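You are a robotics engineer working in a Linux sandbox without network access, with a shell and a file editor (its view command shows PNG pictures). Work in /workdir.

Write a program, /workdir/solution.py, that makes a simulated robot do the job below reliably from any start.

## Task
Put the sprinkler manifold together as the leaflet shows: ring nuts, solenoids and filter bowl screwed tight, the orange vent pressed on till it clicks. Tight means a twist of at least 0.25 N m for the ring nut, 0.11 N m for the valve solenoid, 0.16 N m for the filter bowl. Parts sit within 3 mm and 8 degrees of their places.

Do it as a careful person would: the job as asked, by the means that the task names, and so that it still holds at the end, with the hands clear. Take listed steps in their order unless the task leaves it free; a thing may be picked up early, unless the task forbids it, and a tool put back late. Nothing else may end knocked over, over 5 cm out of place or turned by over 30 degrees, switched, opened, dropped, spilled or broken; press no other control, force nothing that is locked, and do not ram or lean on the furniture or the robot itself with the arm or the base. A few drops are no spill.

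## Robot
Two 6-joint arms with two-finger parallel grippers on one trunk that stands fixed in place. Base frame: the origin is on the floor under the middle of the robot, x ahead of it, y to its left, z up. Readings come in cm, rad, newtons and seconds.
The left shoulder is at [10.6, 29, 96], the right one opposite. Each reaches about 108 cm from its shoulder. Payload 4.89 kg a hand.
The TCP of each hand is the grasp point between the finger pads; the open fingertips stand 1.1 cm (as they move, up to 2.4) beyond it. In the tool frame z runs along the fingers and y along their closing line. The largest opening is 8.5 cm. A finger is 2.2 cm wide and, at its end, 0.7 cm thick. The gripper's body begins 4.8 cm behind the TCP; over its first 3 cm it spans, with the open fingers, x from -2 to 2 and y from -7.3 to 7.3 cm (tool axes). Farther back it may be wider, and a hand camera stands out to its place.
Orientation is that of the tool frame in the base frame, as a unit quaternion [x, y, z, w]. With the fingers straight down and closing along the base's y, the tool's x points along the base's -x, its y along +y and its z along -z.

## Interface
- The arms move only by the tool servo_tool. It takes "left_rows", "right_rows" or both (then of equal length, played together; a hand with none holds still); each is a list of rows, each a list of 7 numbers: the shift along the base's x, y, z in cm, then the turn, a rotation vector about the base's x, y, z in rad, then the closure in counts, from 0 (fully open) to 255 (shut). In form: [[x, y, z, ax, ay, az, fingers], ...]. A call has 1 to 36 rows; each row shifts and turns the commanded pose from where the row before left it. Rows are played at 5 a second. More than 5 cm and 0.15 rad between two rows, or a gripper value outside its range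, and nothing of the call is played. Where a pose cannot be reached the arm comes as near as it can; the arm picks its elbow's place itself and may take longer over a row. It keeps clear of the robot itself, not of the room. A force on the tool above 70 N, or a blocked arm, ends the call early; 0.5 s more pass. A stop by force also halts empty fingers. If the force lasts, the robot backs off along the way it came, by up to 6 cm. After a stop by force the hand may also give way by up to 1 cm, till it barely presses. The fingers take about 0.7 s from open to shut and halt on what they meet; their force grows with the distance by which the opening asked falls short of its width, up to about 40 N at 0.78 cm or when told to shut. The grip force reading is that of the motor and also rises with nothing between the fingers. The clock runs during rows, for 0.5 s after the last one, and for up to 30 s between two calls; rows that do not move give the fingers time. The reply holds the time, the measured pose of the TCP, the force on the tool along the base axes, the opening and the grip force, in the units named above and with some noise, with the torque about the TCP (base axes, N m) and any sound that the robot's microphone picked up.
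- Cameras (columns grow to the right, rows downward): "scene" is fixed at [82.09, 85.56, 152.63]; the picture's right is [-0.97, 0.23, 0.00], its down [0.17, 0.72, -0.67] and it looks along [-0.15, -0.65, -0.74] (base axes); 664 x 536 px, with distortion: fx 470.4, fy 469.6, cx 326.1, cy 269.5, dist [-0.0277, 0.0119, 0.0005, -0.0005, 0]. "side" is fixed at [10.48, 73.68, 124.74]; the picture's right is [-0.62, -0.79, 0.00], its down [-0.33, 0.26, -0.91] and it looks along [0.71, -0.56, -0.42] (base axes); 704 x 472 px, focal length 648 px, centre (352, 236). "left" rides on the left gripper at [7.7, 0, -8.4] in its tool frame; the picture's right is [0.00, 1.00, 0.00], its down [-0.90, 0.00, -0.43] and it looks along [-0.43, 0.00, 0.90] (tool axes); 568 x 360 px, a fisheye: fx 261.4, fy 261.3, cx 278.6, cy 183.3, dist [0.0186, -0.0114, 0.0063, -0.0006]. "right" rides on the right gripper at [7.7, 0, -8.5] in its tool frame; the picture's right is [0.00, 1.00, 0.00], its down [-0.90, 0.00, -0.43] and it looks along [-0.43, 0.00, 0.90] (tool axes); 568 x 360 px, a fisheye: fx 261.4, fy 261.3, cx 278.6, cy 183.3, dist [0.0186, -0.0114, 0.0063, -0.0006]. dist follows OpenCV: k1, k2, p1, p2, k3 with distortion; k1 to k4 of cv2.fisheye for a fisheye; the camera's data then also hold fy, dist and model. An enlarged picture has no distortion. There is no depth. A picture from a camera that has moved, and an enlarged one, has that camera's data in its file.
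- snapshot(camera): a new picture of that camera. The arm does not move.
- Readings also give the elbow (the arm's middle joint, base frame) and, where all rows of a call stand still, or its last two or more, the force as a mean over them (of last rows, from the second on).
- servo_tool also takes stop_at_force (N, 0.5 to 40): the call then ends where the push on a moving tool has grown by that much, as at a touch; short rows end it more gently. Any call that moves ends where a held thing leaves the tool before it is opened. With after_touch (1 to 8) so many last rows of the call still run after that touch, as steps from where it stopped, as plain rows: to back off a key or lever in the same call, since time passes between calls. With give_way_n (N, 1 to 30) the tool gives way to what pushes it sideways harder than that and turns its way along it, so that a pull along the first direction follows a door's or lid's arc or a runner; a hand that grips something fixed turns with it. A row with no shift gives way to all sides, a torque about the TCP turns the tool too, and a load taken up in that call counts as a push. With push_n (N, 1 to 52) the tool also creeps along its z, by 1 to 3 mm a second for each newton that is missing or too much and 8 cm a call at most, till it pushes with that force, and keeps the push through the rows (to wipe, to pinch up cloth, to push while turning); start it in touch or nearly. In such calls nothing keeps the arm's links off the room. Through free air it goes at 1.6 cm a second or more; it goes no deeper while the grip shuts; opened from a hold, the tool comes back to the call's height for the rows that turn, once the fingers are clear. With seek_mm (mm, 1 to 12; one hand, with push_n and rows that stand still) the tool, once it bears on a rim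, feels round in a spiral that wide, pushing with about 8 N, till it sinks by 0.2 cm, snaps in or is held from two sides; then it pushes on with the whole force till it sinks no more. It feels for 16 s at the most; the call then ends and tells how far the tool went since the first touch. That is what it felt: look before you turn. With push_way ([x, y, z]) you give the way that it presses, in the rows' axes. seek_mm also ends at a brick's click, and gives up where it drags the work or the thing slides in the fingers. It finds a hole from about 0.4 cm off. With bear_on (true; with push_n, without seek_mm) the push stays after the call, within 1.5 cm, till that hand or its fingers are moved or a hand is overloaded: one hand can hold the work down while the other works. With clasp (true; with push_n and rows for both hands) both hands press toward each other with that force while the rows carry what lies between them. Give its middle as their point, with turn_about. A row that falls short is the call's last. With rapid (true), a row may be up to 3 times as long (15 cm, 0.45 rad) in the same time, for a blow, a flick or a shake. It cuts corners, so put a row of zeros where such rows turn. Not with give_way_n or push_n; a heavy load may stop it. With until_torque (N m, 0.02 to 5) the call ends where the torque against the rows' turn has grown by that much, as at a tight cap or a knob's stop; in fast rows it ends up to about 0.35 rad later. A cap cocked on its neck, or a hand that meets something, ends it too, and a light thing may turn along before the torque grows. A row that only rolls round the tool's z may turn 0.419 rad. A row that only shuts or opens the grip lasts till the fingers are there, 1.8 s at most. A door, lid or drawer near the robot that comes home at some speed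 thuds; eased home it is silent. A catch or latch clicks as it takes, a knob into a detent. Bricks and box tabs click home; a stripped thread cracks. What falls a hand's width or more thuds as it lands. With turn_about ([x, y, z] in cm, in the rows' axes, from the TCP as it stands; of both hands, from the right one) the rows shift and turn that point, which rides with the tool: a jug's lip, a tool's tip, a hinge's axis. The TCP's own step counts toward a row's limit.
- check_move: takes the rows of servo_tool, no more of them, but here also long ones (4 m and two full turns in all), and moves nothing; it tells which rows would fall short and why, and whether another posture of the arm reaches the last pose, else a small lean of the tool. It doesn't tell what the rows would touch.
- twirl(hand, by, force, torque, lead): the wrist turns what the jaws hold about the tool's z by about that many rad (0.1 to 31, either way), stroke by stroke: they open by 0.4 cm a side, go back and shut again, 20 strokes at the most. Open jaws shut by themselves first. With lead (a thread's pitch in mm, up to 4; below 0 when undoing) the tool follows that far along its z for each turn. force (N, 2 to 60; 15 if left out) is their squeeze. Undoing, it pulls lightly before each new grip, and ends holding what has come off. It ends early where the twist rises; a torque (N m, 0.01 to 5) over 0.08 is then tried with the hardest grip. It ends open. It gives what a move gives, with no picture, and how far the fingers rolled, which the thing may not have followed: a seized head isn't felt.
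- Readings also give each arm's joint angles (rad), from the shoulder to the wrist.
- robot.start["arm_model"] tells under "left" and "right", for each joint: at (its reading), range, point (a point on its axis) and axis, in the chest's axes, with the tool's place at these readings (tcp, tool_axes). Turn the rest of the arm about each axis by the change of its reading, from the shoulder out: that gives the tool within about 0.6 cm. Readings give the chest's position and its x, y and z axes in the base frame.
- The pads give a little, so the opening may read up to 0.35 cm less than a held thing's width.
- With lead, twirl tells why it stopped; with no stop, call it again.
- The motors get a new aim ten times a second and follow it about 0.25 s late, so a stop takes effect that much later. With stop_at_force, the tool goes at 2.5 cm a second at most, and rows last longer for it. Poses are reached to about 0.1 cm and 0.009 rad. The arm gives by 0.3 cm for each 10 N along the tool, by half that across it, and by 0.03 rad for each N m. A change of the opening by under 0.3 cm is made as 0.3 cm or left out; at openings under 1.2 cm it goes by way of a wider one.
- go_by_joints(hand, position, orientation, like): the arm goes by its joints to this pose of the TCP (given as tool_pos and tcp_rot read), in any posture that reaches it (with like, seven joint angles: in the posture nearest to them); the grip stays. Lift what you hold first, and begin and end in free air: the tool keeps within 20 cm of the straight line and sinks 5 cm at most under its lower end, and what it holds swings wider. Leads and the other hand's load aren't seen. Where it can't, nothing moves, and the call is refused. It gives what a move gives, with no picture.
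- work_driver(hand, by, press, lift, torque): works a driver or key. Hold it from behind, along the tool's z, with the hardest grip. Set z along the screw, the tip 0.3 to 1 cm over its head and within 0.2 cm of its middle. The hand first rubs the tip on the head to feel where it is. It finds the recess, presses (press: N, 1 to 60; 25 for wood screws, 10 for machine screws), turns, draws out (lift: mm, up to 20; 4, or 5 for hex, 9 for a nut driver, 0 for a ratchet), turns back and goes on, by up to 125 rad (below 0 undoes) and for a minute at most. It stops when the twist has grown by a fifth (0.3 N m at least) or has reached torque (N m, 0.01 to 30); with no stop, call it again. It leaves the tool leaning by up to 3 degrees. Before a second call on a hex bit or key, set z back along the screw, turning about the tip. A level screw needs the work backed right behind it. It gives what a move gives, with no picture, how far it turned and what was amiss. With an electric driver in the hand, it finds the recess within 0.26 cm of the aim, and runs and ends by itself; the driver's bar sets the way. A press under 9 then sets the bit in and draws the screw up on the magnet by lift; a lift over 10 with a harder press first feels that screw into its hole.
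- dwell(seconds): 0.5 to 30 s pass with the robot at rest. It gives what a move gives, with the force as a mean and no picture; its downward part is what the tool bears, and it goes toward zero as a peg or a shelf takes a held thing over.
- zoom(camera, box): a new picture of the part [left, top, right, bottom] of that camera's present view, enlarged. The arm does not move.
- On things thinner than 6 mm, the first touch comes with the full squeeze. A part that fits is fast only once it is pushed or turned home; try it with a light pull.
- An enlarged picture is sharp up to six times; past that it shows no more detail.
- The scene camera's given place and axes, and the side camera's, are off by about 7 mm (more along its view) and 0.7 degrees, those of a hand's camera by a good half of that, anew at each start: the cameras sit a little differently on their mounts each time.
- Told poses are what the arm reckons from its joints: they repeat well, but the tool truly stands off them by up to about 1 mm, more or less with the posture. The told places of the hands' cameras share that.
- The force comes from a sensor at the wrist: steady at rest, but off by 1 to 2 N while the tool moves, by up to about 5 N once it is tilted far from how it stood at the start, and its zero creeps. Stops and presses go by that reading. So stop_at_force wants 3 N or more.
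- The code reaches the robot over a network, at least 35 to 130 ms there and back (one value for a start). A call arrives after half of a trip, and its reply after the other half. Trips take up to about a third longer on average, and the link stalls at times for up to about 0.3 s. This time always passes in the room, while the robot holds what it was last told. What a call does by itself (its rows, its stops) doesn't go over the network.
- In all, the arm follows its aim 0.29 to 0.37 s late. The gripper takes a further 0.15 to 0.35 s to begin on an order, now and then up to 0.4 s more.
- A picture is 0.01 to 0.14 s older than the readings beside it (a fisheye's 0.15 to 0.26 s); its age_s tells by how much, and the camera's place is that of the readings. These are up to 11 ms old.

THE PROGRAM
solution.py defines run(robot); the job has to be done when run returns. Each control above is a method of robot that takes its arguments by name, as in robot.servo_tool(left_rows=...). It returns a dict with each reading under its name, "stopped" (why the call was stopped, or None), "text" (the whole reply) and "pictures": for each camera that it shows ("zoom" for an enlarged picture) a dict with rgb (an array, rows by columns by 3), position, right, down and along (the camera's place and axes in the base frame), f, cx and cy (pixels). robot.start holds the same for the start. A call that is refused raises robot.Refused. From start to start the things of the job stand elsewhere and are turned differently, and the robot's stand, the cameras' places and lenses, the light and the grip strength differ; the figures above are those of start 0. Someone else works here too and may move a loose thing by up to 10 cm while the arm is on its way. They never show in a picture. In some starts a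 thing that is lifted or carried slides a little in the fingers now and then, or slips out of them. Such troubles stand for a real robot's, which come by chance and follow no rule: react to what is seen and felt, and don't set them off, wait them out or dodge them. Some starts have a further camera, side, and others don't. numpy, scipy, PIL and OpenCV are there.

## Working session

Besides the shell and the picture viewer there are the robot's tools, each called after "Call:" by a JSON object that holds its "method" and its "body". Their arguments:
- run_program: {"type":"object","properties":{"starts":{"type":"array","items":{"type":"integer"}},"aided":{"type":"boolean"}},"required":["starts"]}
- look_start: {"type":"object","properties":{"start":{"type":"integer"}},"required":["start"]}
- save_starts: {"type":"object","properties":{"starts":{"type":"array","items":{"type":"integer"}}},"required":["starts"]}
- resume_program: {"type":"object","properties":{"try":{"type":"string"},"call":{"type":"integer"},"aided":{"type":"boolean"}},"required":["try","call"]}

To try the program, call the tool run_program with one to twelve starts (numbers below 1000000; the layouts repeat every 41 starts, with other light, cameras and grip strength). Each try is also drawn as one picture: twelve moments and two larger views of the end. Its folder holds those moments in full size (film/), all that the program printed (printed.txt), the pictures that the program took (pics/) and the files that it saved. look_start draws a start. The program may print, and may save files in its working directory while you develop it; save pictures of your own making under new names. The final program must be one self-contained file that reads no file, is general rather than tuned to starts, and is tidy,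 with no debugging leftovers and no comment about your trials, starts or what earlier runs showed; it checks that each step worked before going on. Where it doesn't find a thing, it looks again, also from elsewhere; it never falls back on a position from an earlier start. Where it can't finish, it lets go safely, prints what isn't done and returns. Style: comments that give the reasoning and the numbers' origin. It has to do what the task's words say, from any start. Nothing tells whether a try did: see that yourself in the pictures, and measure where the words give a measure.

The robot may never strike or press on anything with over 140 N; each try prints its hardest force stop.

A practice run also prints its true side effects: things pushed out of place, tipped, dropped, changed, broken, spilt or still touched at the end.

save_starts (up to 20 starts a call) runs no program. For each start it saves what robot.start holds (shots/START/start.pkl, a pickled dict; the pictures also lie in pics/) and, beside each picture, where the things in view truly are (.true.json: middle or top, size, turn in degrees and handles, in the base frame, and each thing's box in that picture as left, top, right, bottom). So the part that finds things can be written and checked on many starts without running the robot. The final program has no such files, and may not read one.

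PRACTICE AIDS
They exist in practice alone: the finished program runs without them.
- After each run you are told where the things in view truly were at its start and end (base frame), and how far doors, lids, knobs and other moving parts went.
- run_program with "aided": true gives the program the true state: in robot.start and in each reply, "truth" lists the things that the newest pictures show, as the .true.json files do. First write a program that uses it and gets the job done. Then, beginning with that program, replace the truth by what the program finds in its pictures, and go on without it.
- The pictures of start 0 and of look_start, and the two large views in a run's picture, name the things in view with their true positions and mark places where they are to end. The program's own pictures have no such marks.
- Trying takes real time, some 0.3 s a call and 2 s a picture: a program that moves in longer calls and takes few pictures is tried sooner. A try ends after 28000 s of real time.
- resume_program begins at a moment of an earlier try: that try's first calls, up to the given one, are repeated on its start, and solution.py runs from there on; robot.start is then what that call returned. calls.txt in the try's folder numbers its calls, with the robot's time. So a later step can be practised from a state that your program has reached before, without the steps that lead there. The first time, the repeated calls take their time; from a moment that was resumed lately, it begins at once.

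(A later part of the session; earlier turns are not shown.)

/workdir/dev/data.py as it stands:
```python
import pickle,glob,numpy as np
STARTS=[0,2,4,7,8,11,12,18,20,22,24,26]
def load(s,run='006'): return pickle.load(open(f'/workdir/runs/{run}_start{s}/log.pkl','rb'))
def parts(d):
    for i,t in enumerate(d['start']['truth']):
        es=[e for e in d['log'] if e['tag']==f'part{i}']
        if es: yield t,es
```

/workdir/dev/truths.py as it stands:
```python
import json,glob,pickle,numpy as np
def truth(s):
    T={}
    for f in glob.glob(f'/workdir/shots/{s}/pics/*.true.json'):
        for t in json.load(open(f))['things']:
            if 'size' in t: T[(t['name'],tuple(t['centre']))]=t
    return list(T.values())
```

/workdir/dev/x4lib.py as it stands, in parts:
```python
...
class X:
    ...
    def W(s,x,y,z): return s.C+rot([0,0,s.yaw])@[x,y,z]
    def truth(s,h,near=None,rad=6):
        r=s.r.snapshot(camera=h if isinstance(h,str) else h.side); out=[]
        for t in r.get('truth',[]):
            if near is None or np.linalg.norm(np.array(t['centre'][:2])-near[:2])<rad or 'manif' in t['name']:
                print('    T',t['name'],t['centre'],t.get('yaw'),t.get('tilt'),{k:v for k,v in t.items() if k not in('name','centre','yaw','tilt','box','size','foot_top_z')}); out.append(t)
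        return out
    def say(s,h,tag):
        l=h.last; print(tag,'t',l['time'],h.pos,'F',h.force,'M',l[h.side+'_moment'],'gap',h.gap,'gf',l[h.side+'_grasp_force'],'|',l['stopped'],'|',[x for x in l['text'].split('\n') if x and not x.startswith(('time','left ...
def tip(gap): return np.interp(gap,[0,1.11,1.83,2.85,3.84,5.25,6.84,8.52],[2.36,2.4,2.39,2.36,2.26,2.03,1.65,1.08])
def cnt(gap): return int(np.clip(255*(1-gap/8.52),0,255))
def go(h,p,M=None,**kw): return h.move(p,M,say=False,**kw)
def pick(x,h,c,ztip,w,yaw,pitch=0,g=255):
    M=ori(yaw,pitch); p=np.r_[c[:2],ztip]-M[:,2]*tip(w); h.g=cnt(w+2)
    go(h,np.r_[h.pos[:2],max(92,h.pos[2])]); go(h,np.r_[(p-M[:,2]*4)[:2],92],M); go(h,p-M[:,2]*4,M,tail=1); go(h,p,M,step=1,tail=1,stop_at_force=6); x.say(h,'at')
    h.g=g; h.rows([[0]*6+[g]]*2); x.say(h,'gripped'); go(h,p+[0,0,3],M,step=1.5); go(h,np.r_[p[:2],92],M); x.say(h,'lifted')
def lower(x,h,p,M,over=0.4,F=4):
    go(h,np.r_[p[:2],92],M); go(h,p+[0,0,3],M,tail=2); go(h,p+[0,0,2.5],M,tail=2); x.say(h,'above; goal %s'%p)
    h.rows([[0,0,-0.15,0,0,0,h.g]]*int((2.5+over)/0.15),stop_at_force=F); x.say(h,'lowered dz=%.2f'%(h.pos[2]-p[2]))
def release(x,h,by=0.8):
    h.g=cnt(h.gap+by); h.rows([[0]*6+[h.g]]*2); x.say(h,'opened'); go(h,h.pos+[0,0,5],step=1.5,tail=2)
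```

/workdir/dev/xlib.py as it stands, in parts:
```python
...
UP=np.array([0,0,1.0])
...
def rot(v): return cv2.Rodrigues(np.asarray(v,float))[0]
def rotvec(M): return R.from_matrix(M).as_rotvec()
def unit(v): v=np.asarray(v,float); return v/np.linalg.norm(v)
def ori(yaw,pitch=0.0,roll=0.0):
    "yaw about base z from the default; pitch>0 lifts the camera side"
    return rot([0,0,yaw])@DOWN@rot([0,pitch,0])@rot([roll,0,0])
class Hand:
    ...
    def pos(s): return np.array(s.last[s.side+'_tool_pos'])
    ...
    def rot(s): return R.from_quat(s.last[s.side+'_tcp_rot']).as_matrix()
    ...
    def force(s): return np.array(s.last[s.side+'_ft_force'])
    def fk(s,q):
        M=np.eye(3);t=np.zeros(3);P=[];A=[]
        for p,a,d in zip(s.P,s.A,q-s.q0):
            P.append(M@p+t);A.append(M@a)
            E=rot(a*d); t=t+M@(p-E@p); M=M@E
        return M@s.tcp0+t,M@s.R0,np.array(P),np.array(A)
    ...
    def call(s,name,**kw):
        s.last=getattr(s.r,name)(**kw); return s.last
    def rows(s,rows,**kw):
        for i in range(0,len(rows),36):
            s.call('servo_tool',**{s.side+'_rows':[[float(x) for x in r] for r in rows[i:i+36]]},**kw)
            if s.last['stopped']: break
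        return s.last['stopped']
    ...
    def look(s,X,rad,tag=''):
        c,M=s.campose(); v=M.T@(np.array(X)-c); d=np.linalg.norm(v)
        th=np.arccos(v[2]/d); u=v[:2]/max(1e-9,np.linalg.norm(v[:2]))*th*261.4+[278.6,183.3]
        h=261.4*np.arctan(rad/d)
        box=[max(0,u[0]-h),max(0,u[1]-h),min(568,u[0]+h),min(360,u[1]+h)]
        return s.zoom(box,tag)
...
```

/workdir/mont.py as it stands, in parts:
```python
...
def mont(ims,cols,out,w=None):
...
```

```bash
cd /workdir && python3 - <<'E'
s=open('dev/x4lib.py').read()
s=s.replace("x.startswith(('time','left_','right_','chest'))","x.startswith(('time','left_','right_','chest','left j','right j','stopped'))").replace("l['stopped'],'|'","str(l['stopped'])[:60],'|'")
s+='''
def standup(x,h,c,az,H,hg,w,t,d,S):
    a=np.array([np.cos(az),np.sin(az),0]); G=np.array(c)+a*(hg-H/2)
    z=-(np.cos(t)*UP+np.sin(t)*a); xx=unit(a-(a@z)*z); M=np.c_[xx,np.cross(z,xx),z]
    p=G-z*(tip(w)-d); h.g=cnt(w+2)
    go(h,np.r_[h.pos[:2],max(92,h.pos[2])]); go(h,np.r_[(p-z*4)[:2],90],M); go(h,p-z*4,M,tail=1); go(h,p,M,step=1,tail=1,stop_at_force=6); x.say(h,'at')
    h.g=255; h.rows([[0]*6+[255]]*2); x.say(h,'gripped'); go(h,p+[0,0,3],M,step=1.5); go(h,np.r_[p[:2],90],M); x.say(h,'lifted')
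    yaw=np.arctan2(*(np.array(S)-h.P[0][:2])[::-1]); M2=ori(yaw,-(np.pi/2-t)); p2=np.r_[S,74+hg]-M2[:,2]*(tip(w)-d)
    lower(x,h,p2,M2,F=3); x.truth(h,np.array(S),3); print(h.q,h.fk(h.q)[2])
    h.g=cnt(w+1.5); h.rows([[0]*6+[h.g]]*2); x.say(h,'opened'); go(h,h.pos-M2[:,2]*5,step=1.5,tail=2)
    T=x.truth(h,np.array(S),5); go(h,h.pos+[0,0,8]); return T
'''
open('dev/x4lib.py','w').write(s)
E
cat > dev/x5.py <<'E'
def run(robot):
    x=X(robot); L,Rr=x.L,x.R; M=ori(0)
    A=x.W(0,4.2,0)
    T=standup(x,Rr,[87.2,-11.5,76.5],np.radians(181),4.8,2.7,2.6,0.4,0.65,[66,2]); go(Rr,[60,-25,100],M)
    c=[t for t in T if 'solen' in t['name']][0]['centre']
    pick(x,L,c,74+2.4,2.6,np.pi/2); x.truth(L,L.pos,2); M=ori(np.pi/2)
    lower(x,L,A+[0,0,4.8+2.4+tip(2.6)],M); x.truth(L,A,2); L.look(A+[0,0,6],5)
    L.call('servo_tool',left_rows=[[0]*6+[255]]*5,push_n=10,seek_mm=3); x.say(L,'seek'); x.truth(L,A,2)
    L.call('twirl',hand='left',by=25.0,force=15,torque=0.15,lead=2); x.say(L,'twirl'); x.truth(L,A,2); L.look(A+[0,0,6],5)
    go(L,L.pos+[0,0,6])
    # screen
    A=x.W(-9,-2.4,0); M=ori(0)
    pick(x,L,[87.4,57.4],75.2+3.8,2.2,0); x.truth(L,L.pos,2)
    lower(x,L,A+[0,0,4.8+3.8+tip(2.2)],M); x.truth(L,A,2)
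    L.call('servo_tool',left_rows=[[0]*6+[255]]*5,push_n=6,seek_mm=3); x.say(L,'seek'); x.truth(L,A,2)
    release(x,L); x.truth(L,A,2); L.look(A+[0,0,6],5); go(L,[70,45,100])
    # bowl
    pick(x,Rr,[91,-16.2],75.2+4,3.74,0)
    lower(x,Rr,np.array([66,3,74+4+tip(3.74)]),M); release(x,Rr,2); T=x.truth(Rr,Rr.pos,3); go(Rr,[60,-25,100])
    c=[t for t in T if 'bowl' in t['name']][0]['centre']
    pick(x,L,c,74+4,3.74,0); go(L,L.pos+[0,0,2]); go(L,np.r_[A[:2],94])
    x.truth(L,L.pos,2)
    lower(x,L,A+[0,0,4.8+4+tip(3.74)],M); x.truth(L,A,2)
    L.call('servo_tool',left_rows=[[0]*6+[255]]*5,push_n=10,seek_mm=3); x.say(L,'seek'); x.truth(L,A,2)
    L.call('twirl',hand='left',by=25.0,force=15,torque=0.21,lead=3); x.say(L,'twirl'); x.truth(L,A,2); L.look(A+[0,0,6],5)
    go(L,L.pos+[0,0,6]); go(L,[70,45,100],M)
    # vent
    A=x.W(-9,4.2,0)
    Mv=ori(0.4,-0.3)
    pick(x,Rr,[93.7,-8.3],75.2+1.5,2.9,0.4,-0.3)
    lower(x,Rr,np.array([66,3,74+1.5])-Mv[:,2]*tip(2.9),Mv); release(x,Rr,2); T=x.truth(Rr,Rr.pos,3); go(Rr,[60,-25,100],M)
    c=[t for t in T if 'vent' in t['name']][0]['centre']
    pick(x,L,c,74+1.2,2.9,0); x.truth(L,L.pos,2)
    lower(x,L,A+[0,0,4.8+1.2+tip(2.9)],M); x.truth(L,A,2)
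    for k in range(16):
        L.rows([[0,0,-0.2,0,0,0,255]]+[[0]*6+[255]]*2); x.say(L,'press')
        if L.force[2]>35: break
    x.truth(L,A,2); release(x,L); x.truth(L,A,2); L.look(A+[0,0,6],5)
E
cat dev/xlib.py dev/x4lib.py dev/x5.py > solution.py
```

```text
(no output)
```

Call:
{"method": "run_program", "body": {"starts": [0], "aided": true}}

```text
start 0: the program ran to its end; ended at 236 s after 136 calls; force stops 0; side effects: valves bowl on the floor; picture: runs/009_start0/film.png
truly, at the start (base frame, cm): sprinkler manifold middle [76.1, 17.9, 77.5], turned -91.0 degrees; valve diaphragm middle [79.9, 38.9, 76.2], turned 171.0 degrees; bonnet spring middle [78.1, 59.8, 74.8], turned 179.0 degrees; valve bonnet middle [69.9, 53.6, 76.2], turned 18.0 degrees; valve diaphragm middle [94.7, 41.5, 76.2], turned -52.0 degrees; bonnet spring middle [97.0, 46.5, 75.1], turned -147.0 degrees; valve bonnet middle [83.6, 51.7, 76.6], turned 16.0 degrees; filter screen middle [87.4, 57.4, 78.1], turned -55.0 degrees; ring nut middle [76.0, -10.9, 76.1], turned 27.0 degrees; valve solenoid middle [87.2, -11.5, 76.5], turned 1.0 degrees; ring nut middle [76.6, -20.7, 76.1], turned 82.0 degrees; valve solenoid middle [85.2, -0.5, 76.5], turned 85.0 degrees; filter bowl middle [91.0, -16.2, 78.5], turned -89.0 degrees; air vent middle [93.7, -8.3, 76.8], turned 97.0 degrees; parts board middle [83.0, 46.5, 75.0], turned -90.0 degrees; parts board middle [82.6, -10.8, 75.0], turned -89.0 degrees
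truly, at the end (base frame, cm): sprinkler manifold middle [76.1, 17.9, 77.5], turned -91.0 degrees; valve diaphragm middle [79.9, 38.9, 76.2], turned 171.0 degrees; bonnet spring middle [78.1, 59.8, 74.8], turned 179.0 degrees; valve bonnet middle [69.9, 53.6, 76.2], turned 18.0 degrees; valve diaphragm middle [94.7, 41.5, 76.2], turned -52.0 degrees; bonnet spring middle [97.0, 46.5, 75.1], turned -147.0 degrees; valve bonnet middle [83.6, 51.7, 76.6], turned 16.0 degrees; filter screen middle [73.8, 26.9, 81.9], turned -55.0 degrees; ring nut middle [76.0, -10.9, 76.1], turned 27.0 degrees; valve solenoid middle [68.5, -0.3, 75.3], turned -63.0 degrees; ring nut middle [76.6, -20.7, 76.1], turned 82.0 degrees; valve solenoid middle [85.2, -0.5, 76.5], turned 89.0 degrees; filter bowl middle [49.6, 22.3, 2.0], turned 167.0 degrees; air vent middle [77.1, 20.5, 77.9], turned -116.0 degrees; parts board middle [83.0, 46.5, 75.0], turned -90.0 degrees; leaflet middle [111.7, 25.7, 87.3], turned -87.0 degrees
```

```bash
cd /workdir && cat runs/009_start0/log.txt | grep -v 'T sprinkler\|^lifted\|^at t\|^above'
```

```text
gripped t 9.7 [ 86.16 -11.53  78.11] F [ 0.4 -1.1  0.8] M [0.25, 0.12, 0.03] gap 2.55 gf 39.2 | None | []
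lowered dz=-0.30 t 21.9 [64.73  1.08 77.07] F [ 1.7 -1.5  0.6] M [0.16, 0.28, 0.21] gap 2.55 gf 39.8 | None | []
    T valve solenoid [66.4, 2.2, 76.7] -144.0 134 {}
[ 0.37  1.08  1.87  4.12  1.33 -0.1 ] [[  5.99 -42.    95.99]
 [  1.04 -29.12  95.99]
 [ 40.8  -27.86 115.87]
 [ 47.48 -25.3   77.33]
 [ 42.93 -13.45  77.33]
 [ 54.12  -6.57  82.58]]
opened t 23.5 [64.74  1.06 77.07] F [ 1.7 -1.6  1.1] M [0.17, 0.24, 0.2] gap 4.17 gf 0.5 | None | []
    T valve solenoid [67.3, 1.4, 75.3] -69.0 90 {}
gripped t 40.6 [67.27  1.45 78.9 ] F [-0.3 -0.1  3.8] M [0.05, -0.01, -0.01] gap 0.0 gf 29.9 | None | []
    T valve solenoid [67.8, 1.4, 75.3] -69.0 90 {}
lowered dz=-0.39 t 52.3 [80.3  17.85 83.18] F [0. 0. 0.] M [0.01, -0.01, 0.01] gap 0.0 gf 32.0 | None | []
seek t 70.4 [80.09 17.46 82.33] F [3.9 0.4 8.8] M [0.08, -0.02, 0.0] gap 0.0 gf 32.2 | None | ['the left tool went since the first touch: [-0.19, -0.35, 0.0]']
twirl t 72.7 [80.1  17.46 82.33] F [ 0.1 -0.2  0.1] M [0.04, 0.02, 0.01] gap 0.0 gf 31.7 | the jaws are shut, and hold nothing | ['fingers rolled: 0.0', 'strokes: 0']
gripped t 86.1 [87.36 57.41 81.4 ] F [ 0.1 -0.1  0.5] M [0.04, 0.01, 0.0] gap 2.16 gf 39.4 | None | []
    T filter screen [87.4, 57.4, 88.7] -55.0 0 {}
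lowered dz=1.20 t 96.4 [73.79 26.92 86.18] F [-0.7 -0.9  1. ] M [0.02, -0.01, -0.01] gap 2.16 gf 39.7 | stopped in row 12 (left hand): the force on the tool changed | []
    T filter screen [73.9, 27.0, 82.9] -55.0 1 {}
seek t 99.9 [73.79 26.9  85.22] F [-0.1 -0.5  1.5] M [0.07, 0.02, 0.0] gap 2.16 gf 40.0 | stopped in row 5 (left hand): it sank and bears again, or is | ['the left tool went since the first touch: [-0.01, -0.03, -0.97]']
    T filter screen [73.8, 27.0, 81.9] -55.0 0 {}
opened t 101.5 [73.79 26.91 85.22] F [ 0.  -0.3  0.3] M [0.05, -0.01, 0.01] gap 3.0 gf 0.1 | None | []
    T filter screen [73.8, 27.0, 81.9] -55.0 0 {}
gripped t 114.8 [ 91.02 -16.17  81.47] F [0.1 0.  0.6] M [0.02, 0.02, -0.01] gap 3.69 gf 40.1 | None | []
lowered dz=2.60 t 123.7 [65.99  3.01 82.87] F [ 0.4 -0.2  1.4] M [0.04, -0.02, 0.0] gap 3.69 gf 40.0 | stopped in row 3 (right hand): the force on the tool changed | []
opened t 125.3 [65.99  3.   82.87] F [ 0.3 -0.3  0.5] M [0.05, 0.03, -0.01] gap 5.76 gf 0.0 | None | []
    T filter bowl [63.4, 2.0, 76.0] -137.0 94 {}
gripped t 139.4 [63.39  2.06 80.27] F [-0.5 -0.4  1. ] M [0.04, -0.04, 0.01] gap 0.0 gf 32.3 | None | []
    T filter screen [73.8, 27.0, 81.9] -55.0 0 {}
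lowered dz=2.08 t 151.6 [73.94 26.98 87.15] F [-0.4  0.   1.5] M [0.01, -0.06, 0.0] gap 0.0 gf 32.1 | stopped in row 6 (left hand): the force on the tool changed  | []
    T filter screen [73.8, 27.0, 81.9] -55.0 0 {}
seek t 169.0 [73.96 27.19 87.18] F [-1.9 -2.1  8.2] M [0.01, 0.06, 0.0] gap 0.0 gf 32.3 | None | ['the left tool went since the first touch: [0.02, 0.21, 0.03]']
    T filter screen [73.8, 27.0, 81.9] -55.0 2 {}
twirl t 171.4 [73.89 27.16 87.2 ] F [-0.6 -0.6  0. ] M [0.09, -0.09, 0.0] gap 0.0 gf 32.1 | the jaws are shut, and hold nothing | ['fingers rolled: 0.0', 'strokes: 0']
    T filter screen [73.8, 27.0, 81.9] -55.0 2 {}
gripped t 184.2 [93.06 -8.51 78.9 ] F [ 0.4 -0.9  0.8] M [0.16, 0.09, -0.01] gap 2.97 gf 39.8 | None | []
lowered dz=3.45 t 193.5 [65.75  3.1  81.2 ] F [ 0.4 -1.   2.8] M [0.11, 0.04, -0.01] gap 3.0 gf 39.6 | stopped in row 4 (right hand): the force on the tool changed | []
opened t 195.1 [65.82  3.09 81.19] F [ 0.2 -0.3  0.7] M [0.09, 0.07, -0.03] gap 5.04 gf 0.1 | None | []
    T filter bowl [64.1, 3.8, 76.0] -137.0 93 {}
    T air vent [67.8, 4.9, 77.2] 126.0 70 {}
gripped t 210.9 [67.66  4.78 80.57] F [-6.4  0.4 12.6] M [0.05, 0.19, -0.01] gap 1.2 gf 40.4 | None | ['heard: thud']
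    T air vent [67.9, 4.6, 87.8] 140.0 68 {}
lowered dz=3.69 t 219.4 [80.57 26.83 86.04] F [-0.4 -0.6  4.8] M [0.03, 0.01, 0.0] gap 1.2 gf 40.1 | stopped in row 4 (left hand): the force on the tool changed  | []
    T air vent [80.3, 26.3, 82.4] 146.0 71 {}
press t 220.9 [80.55 26.83 86.04] F [ 0.7 -0.7  7.6] M [-0.02, -0.1, 0.01] gap 1.2 gf 39.8 | None | []
press t 222.2 [80.54 26.83 86.04] F [ 0.6 -0.7 11. ] M [-0.01, 0.01, 0.01] gap 1.2 gf 39.9 | None | []
press t 223.6 [80.54 26.83 86.03] F [-0.2 -0.7 15. ] M [-0.03, 0.03, 0.0] gap 1.2 gf 39.5 | None | []
press t 224.9 [80.54 26.82 86.03] F [-1.5 -0.4 18.7] M [-0.07, 0.03, 0.0] gap 1.2 gf 40.0 | None | []
press t 226.3 [80.54 26.81 86.03] F [-2.3 -0.5 22.6] M [-0.04, 0.09, -0.01] gap 1.2 gf 39.4 | None | []
press t 227.6 [80.54 26.8  86.02] F [-2.8 -0.2 26.5] M [-0.1, 0.18, -0.02] gap 1.2 gf 39.3 | None | []
press t 229.0 [80.55 26.79 86.01] F [-3.6  0.1 30.5] M [-0.12, 0.23, -0.01] gap 1.2 gf 39.8 | None | []
press t 230.3 [80.57 26.76 85.97] F [-4.7  0.1 33.8] M [-0.12, 0.24, -0.02] gap 1.2 gf 39.6 | None | []
press t 231.7 [80.56 26.75 85.97] F [-4.   0.  37.3] M [-0.2, 0.16, -0.01] gap 1.2 gf 40.0 | None | []
    T air vent [80.3, 26.2, 82.3] 146.0 71 {}
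opened t 234.1 [80.58 26.74 85.97] F [ 0.  -0.3  0.1] M [0.03, -0.02, 0.0] gap 2.04 gf 0.1 | None | []
```

```bash
cd /workdir && P=runs/009_start0/pics; ls $P | head -14 | tr '\n' ' '; python3 - <<'E'
import sys; sys.path.insert(0,'dev')
from data import *; from mont import mont; import cv2,glob
d=load(0); ims=[]
for t,es in parts(d):
    if 'solen' in t['name']: ims.append(es[0]['pic']['rgb'][...,::-1]); print(t['centre'],es[0]['pic']['right'],es[0]['pic']['down'])
fs=sorted(glob.glob('runs/009_start0/pics/0[01]*_right.png'))
ims+=[cv2.imread(f) for f in fs[1:3]]
mont(ims,4,'tmp/m.png',380)
E
```

```text
000_left.json 000_left.png 000_right.json 000_right.png 000_scene.json 000_scene.png 000_side.json 000_side.png 016_right.json 016_right.png 019_right.json 019_right.png 032_left.json 032_left.png [87.2, -11.5, 76.5] [-0.355   0.9348  0.0063] [0.7496 0.2806 0.5995]
[85.2, -0.5, 76.5] [-0.4685  0.8835  0.0033] [0.7063 0.3723 0.6021]
```

View /workdir/tmp/m.png

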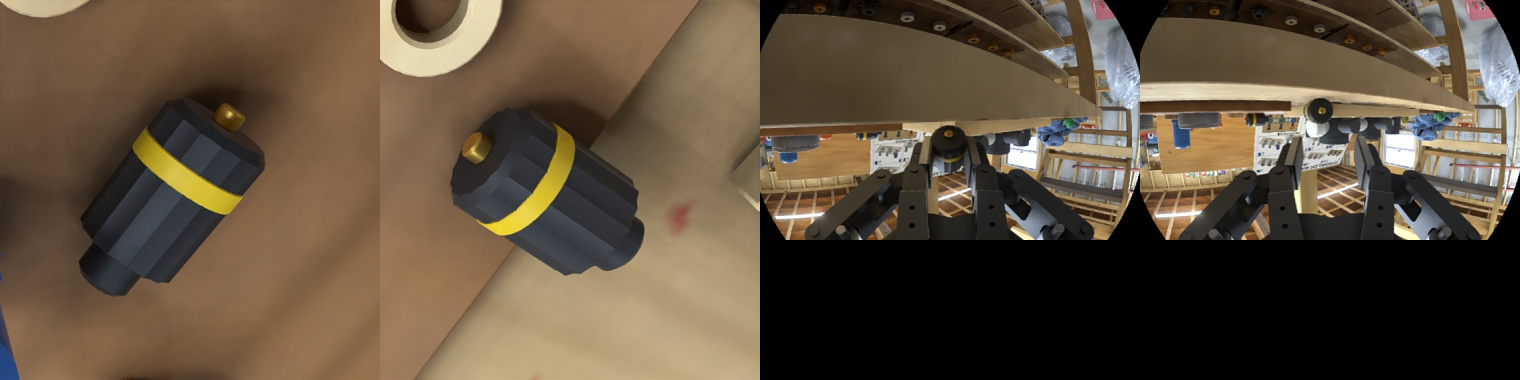

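```bash
cd /workdir && sed -i 's/xx=unit(a-(a@z)\*z); M=/xx=-unit(a-(a@z)*z); M=/' dev/x4lib.py && sed -i 's/np.radians(181),4.8,2.7,2.6,0.4,0.65,\[66,2\]/np.radians(181),4.8,2.7,2.6,0.75,0.5,[67,2]/' dev/x5.py && python3 - <<'E'
s=open('dev/x5.py').read()
s=s.replace("T=standup(x,Rr,[87.2,-11.5,76.5],np.radians(181)","T=standup(x,Rr,[85.2,-0.5,76.5],np.radians(-95)")
open('dev/x5.py','w').write(s)
E
cat dev/xlib.py dev/x4lib.py dev/x5.py > solution.py
```

```text
(no output)
```

Call:
{"method": "run_program", "body": {"starts": [0], "aided": true}}

```text
start 0: the program ran to its end; ended at 359 s after 143 calls; force stops 0; side effects: none; picture: runs/010_start0/film.png
truly, at the start (base frame, cm): sprinkler manifold middle [76.1, 17.9, 77.5], turned -91.0 degrees; valve diaphragm middle [79.9, 38.9, 76.2], turned 171.0 degrees; bonnet spring middle [78.1, 59.8, 74.8], turned 179.0 degrees; valve bonnet middle [69.9, 53.6, 76.2], turned 18.0 degrees; valve diaphragm middle [94.7, 41.5, 76.2], turned -52.0 degrees; bonnet spring middle [97.0, 46.5, 75.1], turned -147.0 degrees; valve bonnet middle [83.6, 51.7, 76.6], turned 16.0 degrees; filter screen middle [87.4, 57.4, 78.1], turned -55.0 degrees; ring nut middle [76.0, -10.9, 76.1], turned 27.0 degrees; valve solenoid middle [87.2, -11.5, 76.5], turned 1.0 degrees; ring nut middle [76.6, -20.7, 76.1], turned 82.0 degrees; valve solenoid middle [85.2, -0.5, 76.5], turned 85.0 degrees; filter bowl middle [91.0, -16.2, 78.5], turned -89.0 degrees; air vent middle [93.7, -8.3, 76.8], turned 97.0 degrees; parts board middle [83.0, 46.5, 75.0], turned -90.0 degrees; parts board middle [82.6, -10.8, 75.0], turned -89.0 degrees
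truly, at the end (base frame, cm): sprinkler manifold middle [76.0, 18.0, 77.5], turned -91.0 degrees; valve diaphragm middle [79.9, 38.9, 76.2], turned 171.0 degrees; bonnet spring middle [78.1, 59.8, 74.8], turned 179.0 degrees; valve bonnet middle [69.9, 53.6, 76.2], turned 18.0 degrees; valve diaphragm middle [94.7, 41.5, 76.2], turned -52.0 degrees; bonnet spring middle [97.0, 46.5, 75.1], turned -147.0 degrees; valve bonnet middle [83.6, 51.7, 76.6], turned 16.0 degrees; filter screen middle [73.7, 27.0, 81.9], turned -51.0 degrees; ring nut middle [76.0, -10.9, 76.1], turned 27.0 degrees; valve solenoid middle [87.2, -11.5, 76.5], turned -13.0 degrees; ring nut middle [76.6, -20.7, 76.1], turned 82.0 degrees; valve solenoid middle [80.2, 17.9, 81.4], turned -134.0 degrees; filter bowl middle [73.7, 27.0, 82.4], turned -78.0 degrees; air vent middle [80.3, 26.9, 80.6], turned 97.0 degrees; parts board middle [83.0, 46.5, 75.0], turned -90.0 degrees; leaflet middle [111.7, 25.7, 87.3], turned -87.0 degrees
```

```bash
cd /workdir && cat runs/010_start0/log.txt | grep -v 'T sprinkler\|^lifted\|^at t\|^above'
```

```text
gripped t 10.7 [85.06 -2.11 77.87] F [ 1.3 -0.6  0.5] M [0.16, 0.08, 0.14] gap 2.55 gf 39.9 | None | []
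lowered dz=0.08 t 25.6 [65.96  1.18 78.05] F [ 1.6 -0.7  1.5] M [0.17, 0.17, 0.1] gap 2.55 gf 39.4 | stopped in row 19 (right hand): the force on the tool change | []
    T valve solenoid [67.2, 2.0, 76.4] -144.0 0 {}
[ 0.38  0.87  1.87  3.55  1.39 -0.16] [[  5.99 -42.    95.99]
 [  0.85 -29.2   95.99]
 [ 35.8  -29.27 123.49]
 [ 49.98 -23.57  87.4 ]
 [ 45.25 -11.79  87.4 ]
 [ 57.61  -4.92  87.81]]
opened t 27.2 [65.95  1.18 78.05] F [ 0.9 -1.3  0.9] M [0.19, 0.17, 0.1] gap 4.17 gf 0.1 | None | []
    T valve solenoid [67.2, 2.0, 76.4] -144.0 0 {}
gripped t 43.7 [67.2   1.98 78.81] F [ 0.2 -0.3  0.4] M [0.04, -0.01, 0.02] gap 2.61 gf 40.0 | None | []
    T valve solenoid [67.2, 2.0, 89.6] -144.0 0 {}
lowered dz=1.05 t 54.1 [80.37 17.81 84.62] F [-0.7 -0.9 -0.1] M [0.0, -0.01, 0.01] gap 2.61 gf 39.6 | stopped in row 13 (left hand): the force on the tool changed | []
    T valve solenoid [80.4, 17.8, 82.2] -144.0 0 {}
seek t 61.0 [80.28 17.76 84.21] F [-3.3  0.5 -0.3] M [0.0, -0.25, 0.01] gap 2.61 gf 39.9 | stopped in row 5 (left hand): it sank and bears again, or is | ['the left tool went since the first touch: [-0.07, -0.02, -0.36]']
    T valve solenoid [80.3, 17.8, 81.8] -144.0 0 {}
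twirl t 114.6 [80.3  17.74 83.9 ] F [ 0.  -0.2 -0.2] M [0.03, 0.0, 0.0] gap 3.87 gf 0.0 | the twist at the wrist rose to the torque asked for | ['fingers rolled: 12.357', 'strokes: 6']
    T valve solenoid [80.3, 17.8, 81.4] -134.0 0 {}
gripped t 125.8 [87.41 57.46 81.39] F [-0.2  0.2  0.3] M [0.02, -0.05, 0.0] gap 2.16 gf 39.6 | None | []
    T filter screen [87.4, 57.5, 88.7] -55.0 1 {}
lowered dz=0.22 t 137.3 [73.86 26.97 85.2 ] F [-0.1 -0.2  1. ] M [0.02, -0.05, 0.01] gap 2.16 gf 39.7 | stopped in row 18 (left hand): the force on the tool changed | []
    T filter screen [73.9, 27.0, 81.9] -55.0 1 {}
seek t 154.8 [73.69 26.99 85.13] F [-0.8 -4.7  5.7] M [-0.19, 0.06, 0.01] gap 2.16 gf 40.0 | None | ['the left tool went since the first touch: [-0.18, 0.03, -0.08]']
    T filter screen [73.8, 27.0, 81.9] -50.0 2 {}
opened t 156.8 [73.69 26.99 85.13] F [-0.1  0.1 -0.1] M [-0.01, -0.02, 0.0] gap 3.0 gf 0.0 | None | []
    T filter screen [73.8, 27.0, 81.9] -52.0 0 {}
gripped t 170.7 [ 91.01 -16.18  81.47] F [0.  0.  0.3] M [0.05, 0.0, 0.01] gap 3.69 gf 39.3 | None | []
lowered dz=-0.01 t 183.0 [66.03  3.   80.26] F [-0.1 -0.2  1. ] M [0.02, -0.05, -0.02] gap 3.69 gf 39.4 | stopped in row 19 (right hand): the force on the tool change | []
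opened t 184.8 [66.03  3.   80.26] F [-0.2  0.   0.4] M [0.01, -0.05, -0.01] gap 5.76 gf 0.1 | None | []
    T filter bowl [66.0, 2.9, 77.3] -89.0 0 {}
gripped t 199.2 [66.03  2.95 80.31] F [-0.3 -0.4  0.6] M [0.12, -0.04, 0.01] gap 3.69 gf 39.7 | None | []
    T filter screen [73.8, 27.0, 81.9] -52.0 0 {}
    T filter bowl [73.7, 27.0, 91.0] -89.0 0 {}
lowered dz=0.87 t 211.4 [73.93 26.94 85.94] F [-0.6 -0.1 -0.6] M [0.07, -0.01, 0.01] gap 3.69 gf 39.7 | stopped in row 13 (left hand): the force on the tool changed | []
    T filter screen [73.8, 27.0, 81.9] -52.0 0 {}
    T filter bowl [73.9, 27.0, 83.0] -89.0 0 {}
seek t 217.5 [73.63 26.91 85.93] F [-6.5  0.8  0.7] M [0.08, 0.04, -0.02] gap 3.69 gf 39.7 | stopped in row 5 (left hand): it sank and bears again, or is | ['the left tool went since the first touch: [-0.28, -0.02, 0.0]']
    T filter screen [73.6, 27.0, 81.9] -51.0 0 {}
    T filter bowl [73.6, 27.0, 83.0] -90.0 0 {}
twirl t 280.9 [73.72 26.92 85.43] F [ 0.1 -0.7 -0.1] M [0.1, 0.02, 0.01] gap 5.43 gf 0.0 | the twist at the wrist rose to the torque asked for | ['fingers rolled: 12.409', 'strokes: 7']
    T filter screen [73.7, 27.0, 81.9] -51.0 0 {}
    T filter bowl [73.7, 27.0, 82.4] -78.0 0 {}
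gripped t 294.4 [93.09 -8.57 79.02] F [-0.5 -0.6  1.9] M [0.12, -0.01, -0.04] gap 2.97 gf 39.5 | None | []
lowered dz=0.12 t 306.6 [65.48  2.74 77.87] F [ 0.  -0.3  1.6] M [0.1, 0.02, -0.04] gap 2.97 gf 40.2 | stopped in row 19 (right hand): the force on the tool change | []
opened t 308.1 [65.48  2.74 77.87] F [ 0.3 -0.5  0.8] M [0.12, 0.09, -0.02] gap 5.01 gf 0.0 | None | []
    T air vent [66.1, 2.9, 75.6] 97.0 0 {}
gripped t 322.9 [66.11  2.96 77.55] F [ 0.  -0.3  0.5] M [0.06, -0.02, 0.01] gap 2.97 gf 39.5 | None | []
    T air vent [66.1, 2.9, 90.1] 97.0 0 {}
lowered dz=1.91 t 332.7 [80.41 26.89 84.26] F [ 0.  -0.8  0.6] M [0.04, 0.02, -0.01] gap 2.97 gf 40.0 | stopped in row 7 (left hand): the force on the tool changed  | []
    T air vent [80.4, 27.0, 82.3] 97.0 0 {}
press t 334.1 [80.4  26.88 84.24] F [-1.1 -1.1  3.9] M [0.07, 0.08, 0.0] gap 2.97 gf 40.2 | None | []
press t 335.4 [80.39 26.86 83.81] F [-2.8 -0.9 -0.2] M [0.11, 0.02, 0.01] gap 2.97 gf 39.5 | None | []
press t 336.8 [80.38 26.84 83.7 ] F [-0.7 -0.7  0.6] M [0.08, 0.01, 0.0] gap 2.97 gf 40.1 | None | []
press t 338.1 [80.37 26.84 83.51] F [-0.7 -0.5  0.2] M [0.08, -0.09, 0.01] gap 2.97 gf 40.1 | None | []
press t 339.5 [80.39 26.85 83.33] F [-3.6  0.5  0.6] M [0.05, 0.06, 0.02] gap 2.97 gf 40.1 | None | []
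press t 340.8 [80.38 26.85 83.1 ] F [-0.5 -0.1 -0.1] M [0.02, 0.0, 0.01] gap 2.97 gf 39.9 | None | []
press t 342.1 [80.37 26.84 82.89] F [0.  0.1 0. ] M [-0.01, 0.01, 0.01] gap 2.97 gf 39.5 | None | []
press t 343.5 [80.36 26.81 82.69] F [-4.1  0.3  1. ] M [0.04, 0.03, 0.01] gap 2.97 gf 39.9 | None | []
press t 344.8 [80.36 26.81 82.64] F [-4.3  0.3  4.7] M [0.1, 0.07, 0.0] gap 2.97 gf 39.8 | None | []
press t 346.2 [80.36 26.86 82.67] F [-3.  -1.7  8.2] M [-0.01, 0.01, 0.02] gap 2.97 gf 39.5 | None | []
press t 347.5 [80.36 26.85 82.66] F [-6.9  0.6 12.5] M [0.07, 0.09, 0.0] gap 2.97 gf 40.1 | None | []
press t 348.9 [80.36 26.85 82.66] F [-4.2  0.2 16.1] M [0.05, 0.12, 0.01] gap 2.97 gf 40.0 | None | []
press t 350.2 [80.33 26.82 82.56] F [-6.3 -0.1 18.5] M [0.07, 0.11, 0.01] gap 2.97 gf 40.1 | None | ['heard: snap']
press t 351.6 [80.34 26.82 82.56] F [-10.3  -0.8  23.2] M [0.01, 0.13, 0.02] gap 2.97 gf 40.1 | None | []
press t 352.9 [80.34 26.82 82.56] F [-10.4  -1.3  26.6] M [0.1, 0.21, 0.01] gap 2.97 gf 39.9 | None | []
press t 354.2 [80.34 26.82 82.56] F [-12.6  -0.6  30.8] M [0.02, 0.17, 0.01] gap 2.97 gf 39.4 | None | []
    T air vent [80.3, 26.9, 80.6] 97.0 0 {}
opened t 356.7 [80.34 26.82 82.56] F [ 0.  -0.4  0.6] M [0.07, 0.02, 0.0] gap 3.81 gf 0.1 | None | []
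    T air vent [80.3, 26.9, 80.6] 97.0 0 {}
```

```bash
cd /workdir
python3 - <<'E'
import pickle
st=pickle.load(open('shots/0/start.pkl','rb'))
open('dev/resume.py','w').write('''
ARM=%r
def resumed(robot):
    r=robot.dwell(seconds=0.5); robot.start.update(r); robot.start['arm_model']=ARM
''' % st['arm_model'])
E
cat > dev/x6.py <<'E'
def curve(x,L,A,ztip,w,yaw,n):
    M=ori(yaw); p=A+[0,0,ztip+tip(w)]; L.g=cnt(w+1.2)
    go(L,np.r_[L.pos[:2],95]); go(L,np.r_[p[:2],95],M); go(L,p,M,step=2,tail=2)
    L.g=255; L.rows([[0]*6+[255]]*3); x.say(L,'gripped'); out=[]
    for k in range(n):
        L.rows([[0,0,0,0,0,-0.02 if k<10 else -0.05,255]]+[[0]*6+[255]]*3)
        out.append((round(float(rotvec(L.rot@M.T)[2]),3),L.last['left_moment'][2]))
        if 'heard' in L.last['text']: x.say(L,'HEARD'); break
    print(out); x.truth(L,A,2)
    release(x,L)
def run(robot):
    resumed(robot); x=X(robot,(76.0,17.95,-91)); L=x.L
    if L.gap>6:
        curve(x,L,x.W(0,-2.4,0),5.6,5.8,1.0,30)
        L.g=255; go(L,np.r_[L.pos[:2],95]); p=x.W(-14.8,3,0.6+2.4); go(L,np.r_[p[:2],95],ori(0)); go(L,p,step=2,tail=2)
        for k in range(14): L.rows([[0,-0.15,0,0,0,0,255]]+[[0]*6+[255]]*2); print(L.pos,L.force)
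        x.truth(L,p)
    else:
        curve(x,L,x.W(0,4.2,0),7.2,2.6,1.5,30)
        curve(x,L,x.W(-9,-2.4,0),9,3.7,1.0,30)
E
cat dev/xlib.py dev/x4lib.py dev/resume.py dev/x6.py > solution.py
```

```text
(no output)
```

Call:
{"method": "resume_program", "body": {"try": "010_start0", "call": 143, "aided": true}}

```text
start 0: the program ran to its end; ended at 475 s after 75 calls; force stops 0; side effects: none; picture: runs/011_start0/film.png
truly, at the start (base frame, cm): sprinkler manifold middle [76.1, 17.9, 77.5], turned -91.0 degrees; valve diaphragm middle [79.9, 38.9, 76.2], turned 171.0 degrees; bonnet spring middle [78.1, 59.8, 74.8], turned 179.0 degrees; valve bonnet middle [69.9, 53.6, 76.2], turned 18.0 degrees; valve diaphragm middle [94.7, 41.5, 76.2], turned -52.0 degrees; bonnet spring middle [97.0, 46.5, 75.1], turned -147.0 degrees; valve bonnet middle [83.6, 51.7, 76.6], turned 16.0 degrees; filter screen middle [87.4, 57.4, 78.1], turned -55.0 degrees; ring nut middle [76.0, -10.9, 76.1], turned 27.0 degrees; valve solenoid middle [87.2, -11.5, 76.5], turned 1.0 degrees; ring nut middle [76.6, -20.7, 76.1], turned 82.0 degrees; valve solenoid middle [85.2, -0.5, 76.5], turned 85.0 degrees; filter bowl middle [91.0, -16.2, 78.5], turned -89.0 degrees; air vent middle [93.7, -8.3, 76.8], turned 97.0 degrees; parts board middle [83.0, 46.5, 75.0], turned -90.0 degrees; parts board middle [82.6, -10.8, 75.0], turned -89.0 degrees
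truly, at the end (base frame, cm): sprinkler manifold middle [76.0, 18.0, 77.5], turned -91.0 degrees; valve diaphragm middle [79.9, 38.9, 76.2], turned 171.0 degrees; bonnet spring middle [78.1, 59.8, 74.8], turned 179.0 degrees; valve bonnet middle [69.9, 53.6, 76.2], turned 18.0 degrees; valve diaphragm middle [94.7, 41.5, 76.2], turned -52.0 degrees; bonnet spring middle [97.0, 46.5, 75.1], turned -147.0 degrees; valve bonnet middle [83.6, 51.7, 76.6], turned 16.0 degrees; filter screen middle [73.7, 27.0, 81.9], turned -52.0 degrees; ring nut middle [76.0, -10.9, 76.1], turned 27.0 degrees; valve solenoid middle [87.2, -11.5, 76.5], turned -13.0 degrees; ring nut middle [76.6, -20.7, 76.1], turned 82.0 degrees; valve solenoid middle [80.2, 17.9, 81.4], turned -144.0 degrees; filter bowl middle [73.8, 27.0, 82.4], turned -89.0 degrees; air vent middle [80.4, 26.9, 80.6], turned 97.0 degrees; parts board middle [83.0, 46.5, 75.0], turned -90.0 degrees; parts board middle [82.6, -10.8, 75.0], turned -89.0 degrees
```

Call:
{"method": "resume_program", "body": {"try": "008_start0", "call": 86, "aided": true}}

```text
start 0: the program ran to its end; ended at 283 s after 56 calls; force stops 0; side effects: none; picture: runs/012_start0/film.png
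truly, at the start (base frame, cm): sprinkler manifold middle [76.1, 17.9, 77.5], turned -91.0 degrees; valve diaphragm middle [79.9, 38.9, 76.2], turned 171.0 degrees; bonnet spring middle [78.1, 59.8, 74.8], turned 179.0 degrees; valve bonnet middle [69.9, 53.6, 76.2], turned 18.0 degrees; valve diaphragm middle [94.7, 41.5, 76.2], turned -52.0 degrees; bonnet spring middle [97.0, 46.5, 75.1], turned -147.0 degrees; valve bonnet middle [83.6, 51.7, 76.6], turned 16.0 degrees; filter screen middle [87.4, 57.4, 78.1], turned -55.0 degrees; ring nut middle [76.0, -10.9, 76.1], turned 27.0 degrees; valve solenoid middle [87.2, -11.5, 76.5], turned 1.0 degrees; ring nut middle [76.6, -20.7, 76.1], turned 82.0 degrees; valve solenoid middle [85.2, -0.5, 76.5], turned 85.0 degrees; filter bowl middle [91.0, -16.2, 78.5], turned -89.0 degrees; air vent middle [93.7, -8.3, 76.8], turned 97.0 degrees; parts board middle [83.0, 46.5, 75.0], turned -90.0 degrees; parts board middle [82.6, -10.8, 75.0], turned -89.0 degrees
truly, at the end (base frame, cm): sprinkler manifold middle [74.7, 16.1, 77.5], turned -150.0 degrees; valve diaphragm middle [73.6, 18.2, 80.1], turned 114.0 degrees; bonnet spring middle [78.1, 59.8, 74.8], turned 179.0 degrees; valve bonnet middle [69.9, 53.6, 76.2], turned 18.0 degrees; valve diaphragm middle [94.7, 41.5, 76.2], turned -52.0 degrees; bonnet spring middle [73.6, 18.2, 80.6], turned 158.0 degrees; valve bonnet middle [73.5, 18.1, 80.9], turned -43.0 degrees; filter screen middle [87.4, 57.4, 78.1], turned -55.0 degrees; ring nut middle [73.5, 18.2, 80.1], turned -48.0 degrees; valve solenoid middle [87.2, -11.5, 76.5], turned 1.0 degrees; ring nut middle [76.6, -20.7, 76.1], turned 82.0 degrees; valve solenoid middle [85.2, -0.5, 76.5], turned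 85.0 degrees; filter bowl middle [91.0, -16.2, 78.5], turned -89.0 degrees; air vent middle [93.7, -8.3, 76.8], turned 97.0 degrees; parts board middle [83.0, 46.5, 75.0], turned -90.0 degrees; leaflet middle [111.7, 25.7, 87.3], turned -87.0 degrees
```

```bash
cd /workdir && cat runs/011*/log.txt runs/012*/log.txt
```

```text
gripped t 368.2 [80.2  17.85 83.57] F [-0.7 -0.5  0.8] M [0.09, -0.08, -0.04] gap 2.55 gf 39.7 | None | []
[(-0.013, 0.18), (-0.037, 0.18), (-0.055, 0.19), (-0.076, 0.18), (-0.098, 0.21), (-0.111, 0.21), (-0.132, 0.2), (-0.153, 0.2), (-0.173, 0.21), (-0.183, 0.67), (-0.233, 0.58), (-0.282, 0.59), (-0.335, 0.51), (-0.387, 0.42), (-0.437, 0.44), (-0.485, 0.52), (-0.531, 0.65), (-0.578, 0.65), (-0.635, 0.61), (-0.679, 0.54), (-0.736, 0.48), (-0.791, 0.35), (-0.836, 0.45), (-0.882, 0.53), (-0.928, 0.65), (-0.976, 0.62), (-1.032, 0.58), (-1.083, 0.57), (-1.132, 0.49), (-1.187, 0.31)]
    T sprinkler manifold [76.0, 18.0, 77.5] -91.0 0 {}
    T valve solenoid [80.2, 17.9, 81.4] -144.0 0 {}
opened t 416.2 [80.24 17.85 83.56] F [-0.2 -0.5  0.2] M [0.07, -0.02, 0.01] gap 3.36 gf 0.0 | None | []
gripped t 425.2 [73.78 27.   85.29] F [0.1 2.2 0.2] M [0.1, -0.02, -0.01] gap 3.57 gf 38.8 | None | []
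[(-0.01, 0.24), (-0.031, 0.25), (-0.053, 0.27), (-0.069, 0.28), (-0.091, 0.29), (-0.108, 0.27), (-0.133, 0.28), (-0.151, 0.28), (-0.168, 0.26), (-0.192, 0.29), (-0.216, 1.02), (-0.265, 1.0), (-0.325, 0.8), (-0.376, 0.74), (-0.426, 0.67), (-0.482, 0.58), (-0.529, 0.5), (-0.583, 0.4), (-0.624, 0.66), (-0.679, 0.59), (-0.719, 0.94), (-0.778, 0.76), (-0.826, 0.74), (-0.88, 0.72), (-0.93, 0.65), (-0.978, 0.59), (-1.028, 0.57), (-1.08, 0.49), (-1.134, 0.45), (-1.186, 0.34)]
    T sprinkler manifold [76.0, 18.0, 77.5] -91.0 0 {}
    T filter screen [73.7, 27.0, 81.9] -52.0 0 {}
    T filter bowl [73.8, 27.0, 82.4] -89.0 0 {}
opened t 473.2 [73.85 26.93 85.25] F [-0.2 -0.4 -0.2] M [0.06, -0.02, 0.01] gap 4.44 gf 0.0 | None | []
gripped t 204.9 [73.61 18.06 81.52] F [ 1.1 -0.6  0.2] M [-0.14, -0.32, -0.06] gap 5.73 gf 39.7 | None | []
[(-0.01, -0.07), (-0.032, -0.12), (-0.053, 0.21), (-0.074, 0.25), (-0.093, 0.26), (-0.117, 0.43), (-0.129, 0.24), (-0.153, 0.19), (-0.173, 0.24), (-0.193, 0.33), (-0.24, 0.24), (-0.287, 0.7), (-0.346, 0.43), (-0.389, 0.29), (-0.443, 0.36), (-0.493, 0.24), (-0.542, 0.2), (-0.589, 0.14), (-0.638, 0.3), (-0.687, 0.38), (-0.743, 0.37), (-0.79, 0.37), (-0.842, 0.18), (-0.89, -0.02), (-0.938, 0.11), (-0.99, 0.38), (-1.04, 0.35), (-1.09, -0.02), (-1.14, -0.05), (-1.194, 0.16)]
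    T sprinkler manifold [74.7, 16.1, 77.5] -150.0 0 {}
    T valve diaphragm [73.6, 18.2, 80.1] 115.0 0 {}
    T bonnet spring [73.6, 18.2, 80.6] 158.0 0 {}
    T valve bonnet [73.5, 18.1, 80.9] -43.0 0 {}
    T ring nut [73.5, 18.1, 80.1] -48.0 0 {}
opened t 255.1 [73.7  18.08 81.52] F [-0.2 -0.4  0. ] M [0.07, -0.03, 0.0] gap 6.63 gf 0.2 | None | []
[79.24 32.52 77.05] [ 0.  -0.4  0.1]
[79.24 32.32 77.04] [-0.2 -0.3 -0.1]
[79.3  32.23 77.03] [-0.2 -0.2  0.1]
[79.27 32.05 77.03] [-0.3 -0.6 -0.1]
[79.25 31.95 77.04] [-0.3 -0.4  0.2]
[79.29 31.73 77.04] [-0.4 -0.3 -0.1]
[79.27 31.63 77.03] [ 0.  -0.2  0. ]
[79.21 31.43 77.04] [ 0.5 -0.1 -0.5]
[79.29 31.33 77.04] [-0.2 -0.2 -0.5]
[79.25 31.16 77.04] [ 0.1  0.  -0.3]
[79.23 31.05 77.03] [-0.2 -0.1  0.1]
[79.28 30.82 77.03] [-0.3  0.   0. ]
[79.27 30.73 77.04] [-0.4  0.   0. ]
[79.19 30.54 77.04] [-0.1  0.1 -0.2]
    T sprinkler manifold [74.7, 16.1, 77.5] -150.0 0 {}
```

```bash
cd /workdir
cd dev && python3 - <<'E'
from truths import *
S={}
for s in range(28):
    for t in truth(s): S.setdefault(t['name'],set()).add(tuple(t['size']))
print(S)
print([(t['centre'],t['yaw']) for s in range(28) for t in truth(s) if t['name']=='leaflet'])
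import sys; sys.path.insert(0,'/workdir')
from data import *; from mont import mont; import cv2
ims=[]
for s in STARTS:
    d=load(s)
    for t,es in parts(d):
        if 'screen' in t['name'] and t['tilt']>30: ims+=[e['pic']['rgb'][...,::-1] for e in es]; print(s,t['centre'],t['tilt'])
d=load(7)
ims=ims[:6]+[e['pic']['rgb'][...,::-1] for e in d['log'] if e['tag']=='survey']
mont(ims,3,'../tmp/m.png',460)
E
```

```text
{'sprinkler manifold': {(27.0, 15.0, 7.0)}, 'valve diaphragm': {(3.7, 3.7, 2.0)}, 'bonnet spring': {(1.6, 1.6, 2.2)}, 'valve bonnet': {(4.7, 4.7, 2.8)}, 'filter screen': {(2.2, 2.2, 5.8)}, 'ring nut': {(5.8, 5.8, 1.8)}, 'valve solenoid': {(2.6, 2.6, 4.8)}, 'filter bowl': {(4.3, 4.3, 6.7)}, 'air vent': {(2.9, 2.9, 3.2)}, 'parts board': {(22.0, 24.0, 2.0), (22.0, 24.0, 2.1)}}
[]
8 [77.7, 63.9, 75.1] 90
11 [82.9, 61.3, 75.1] 90
```

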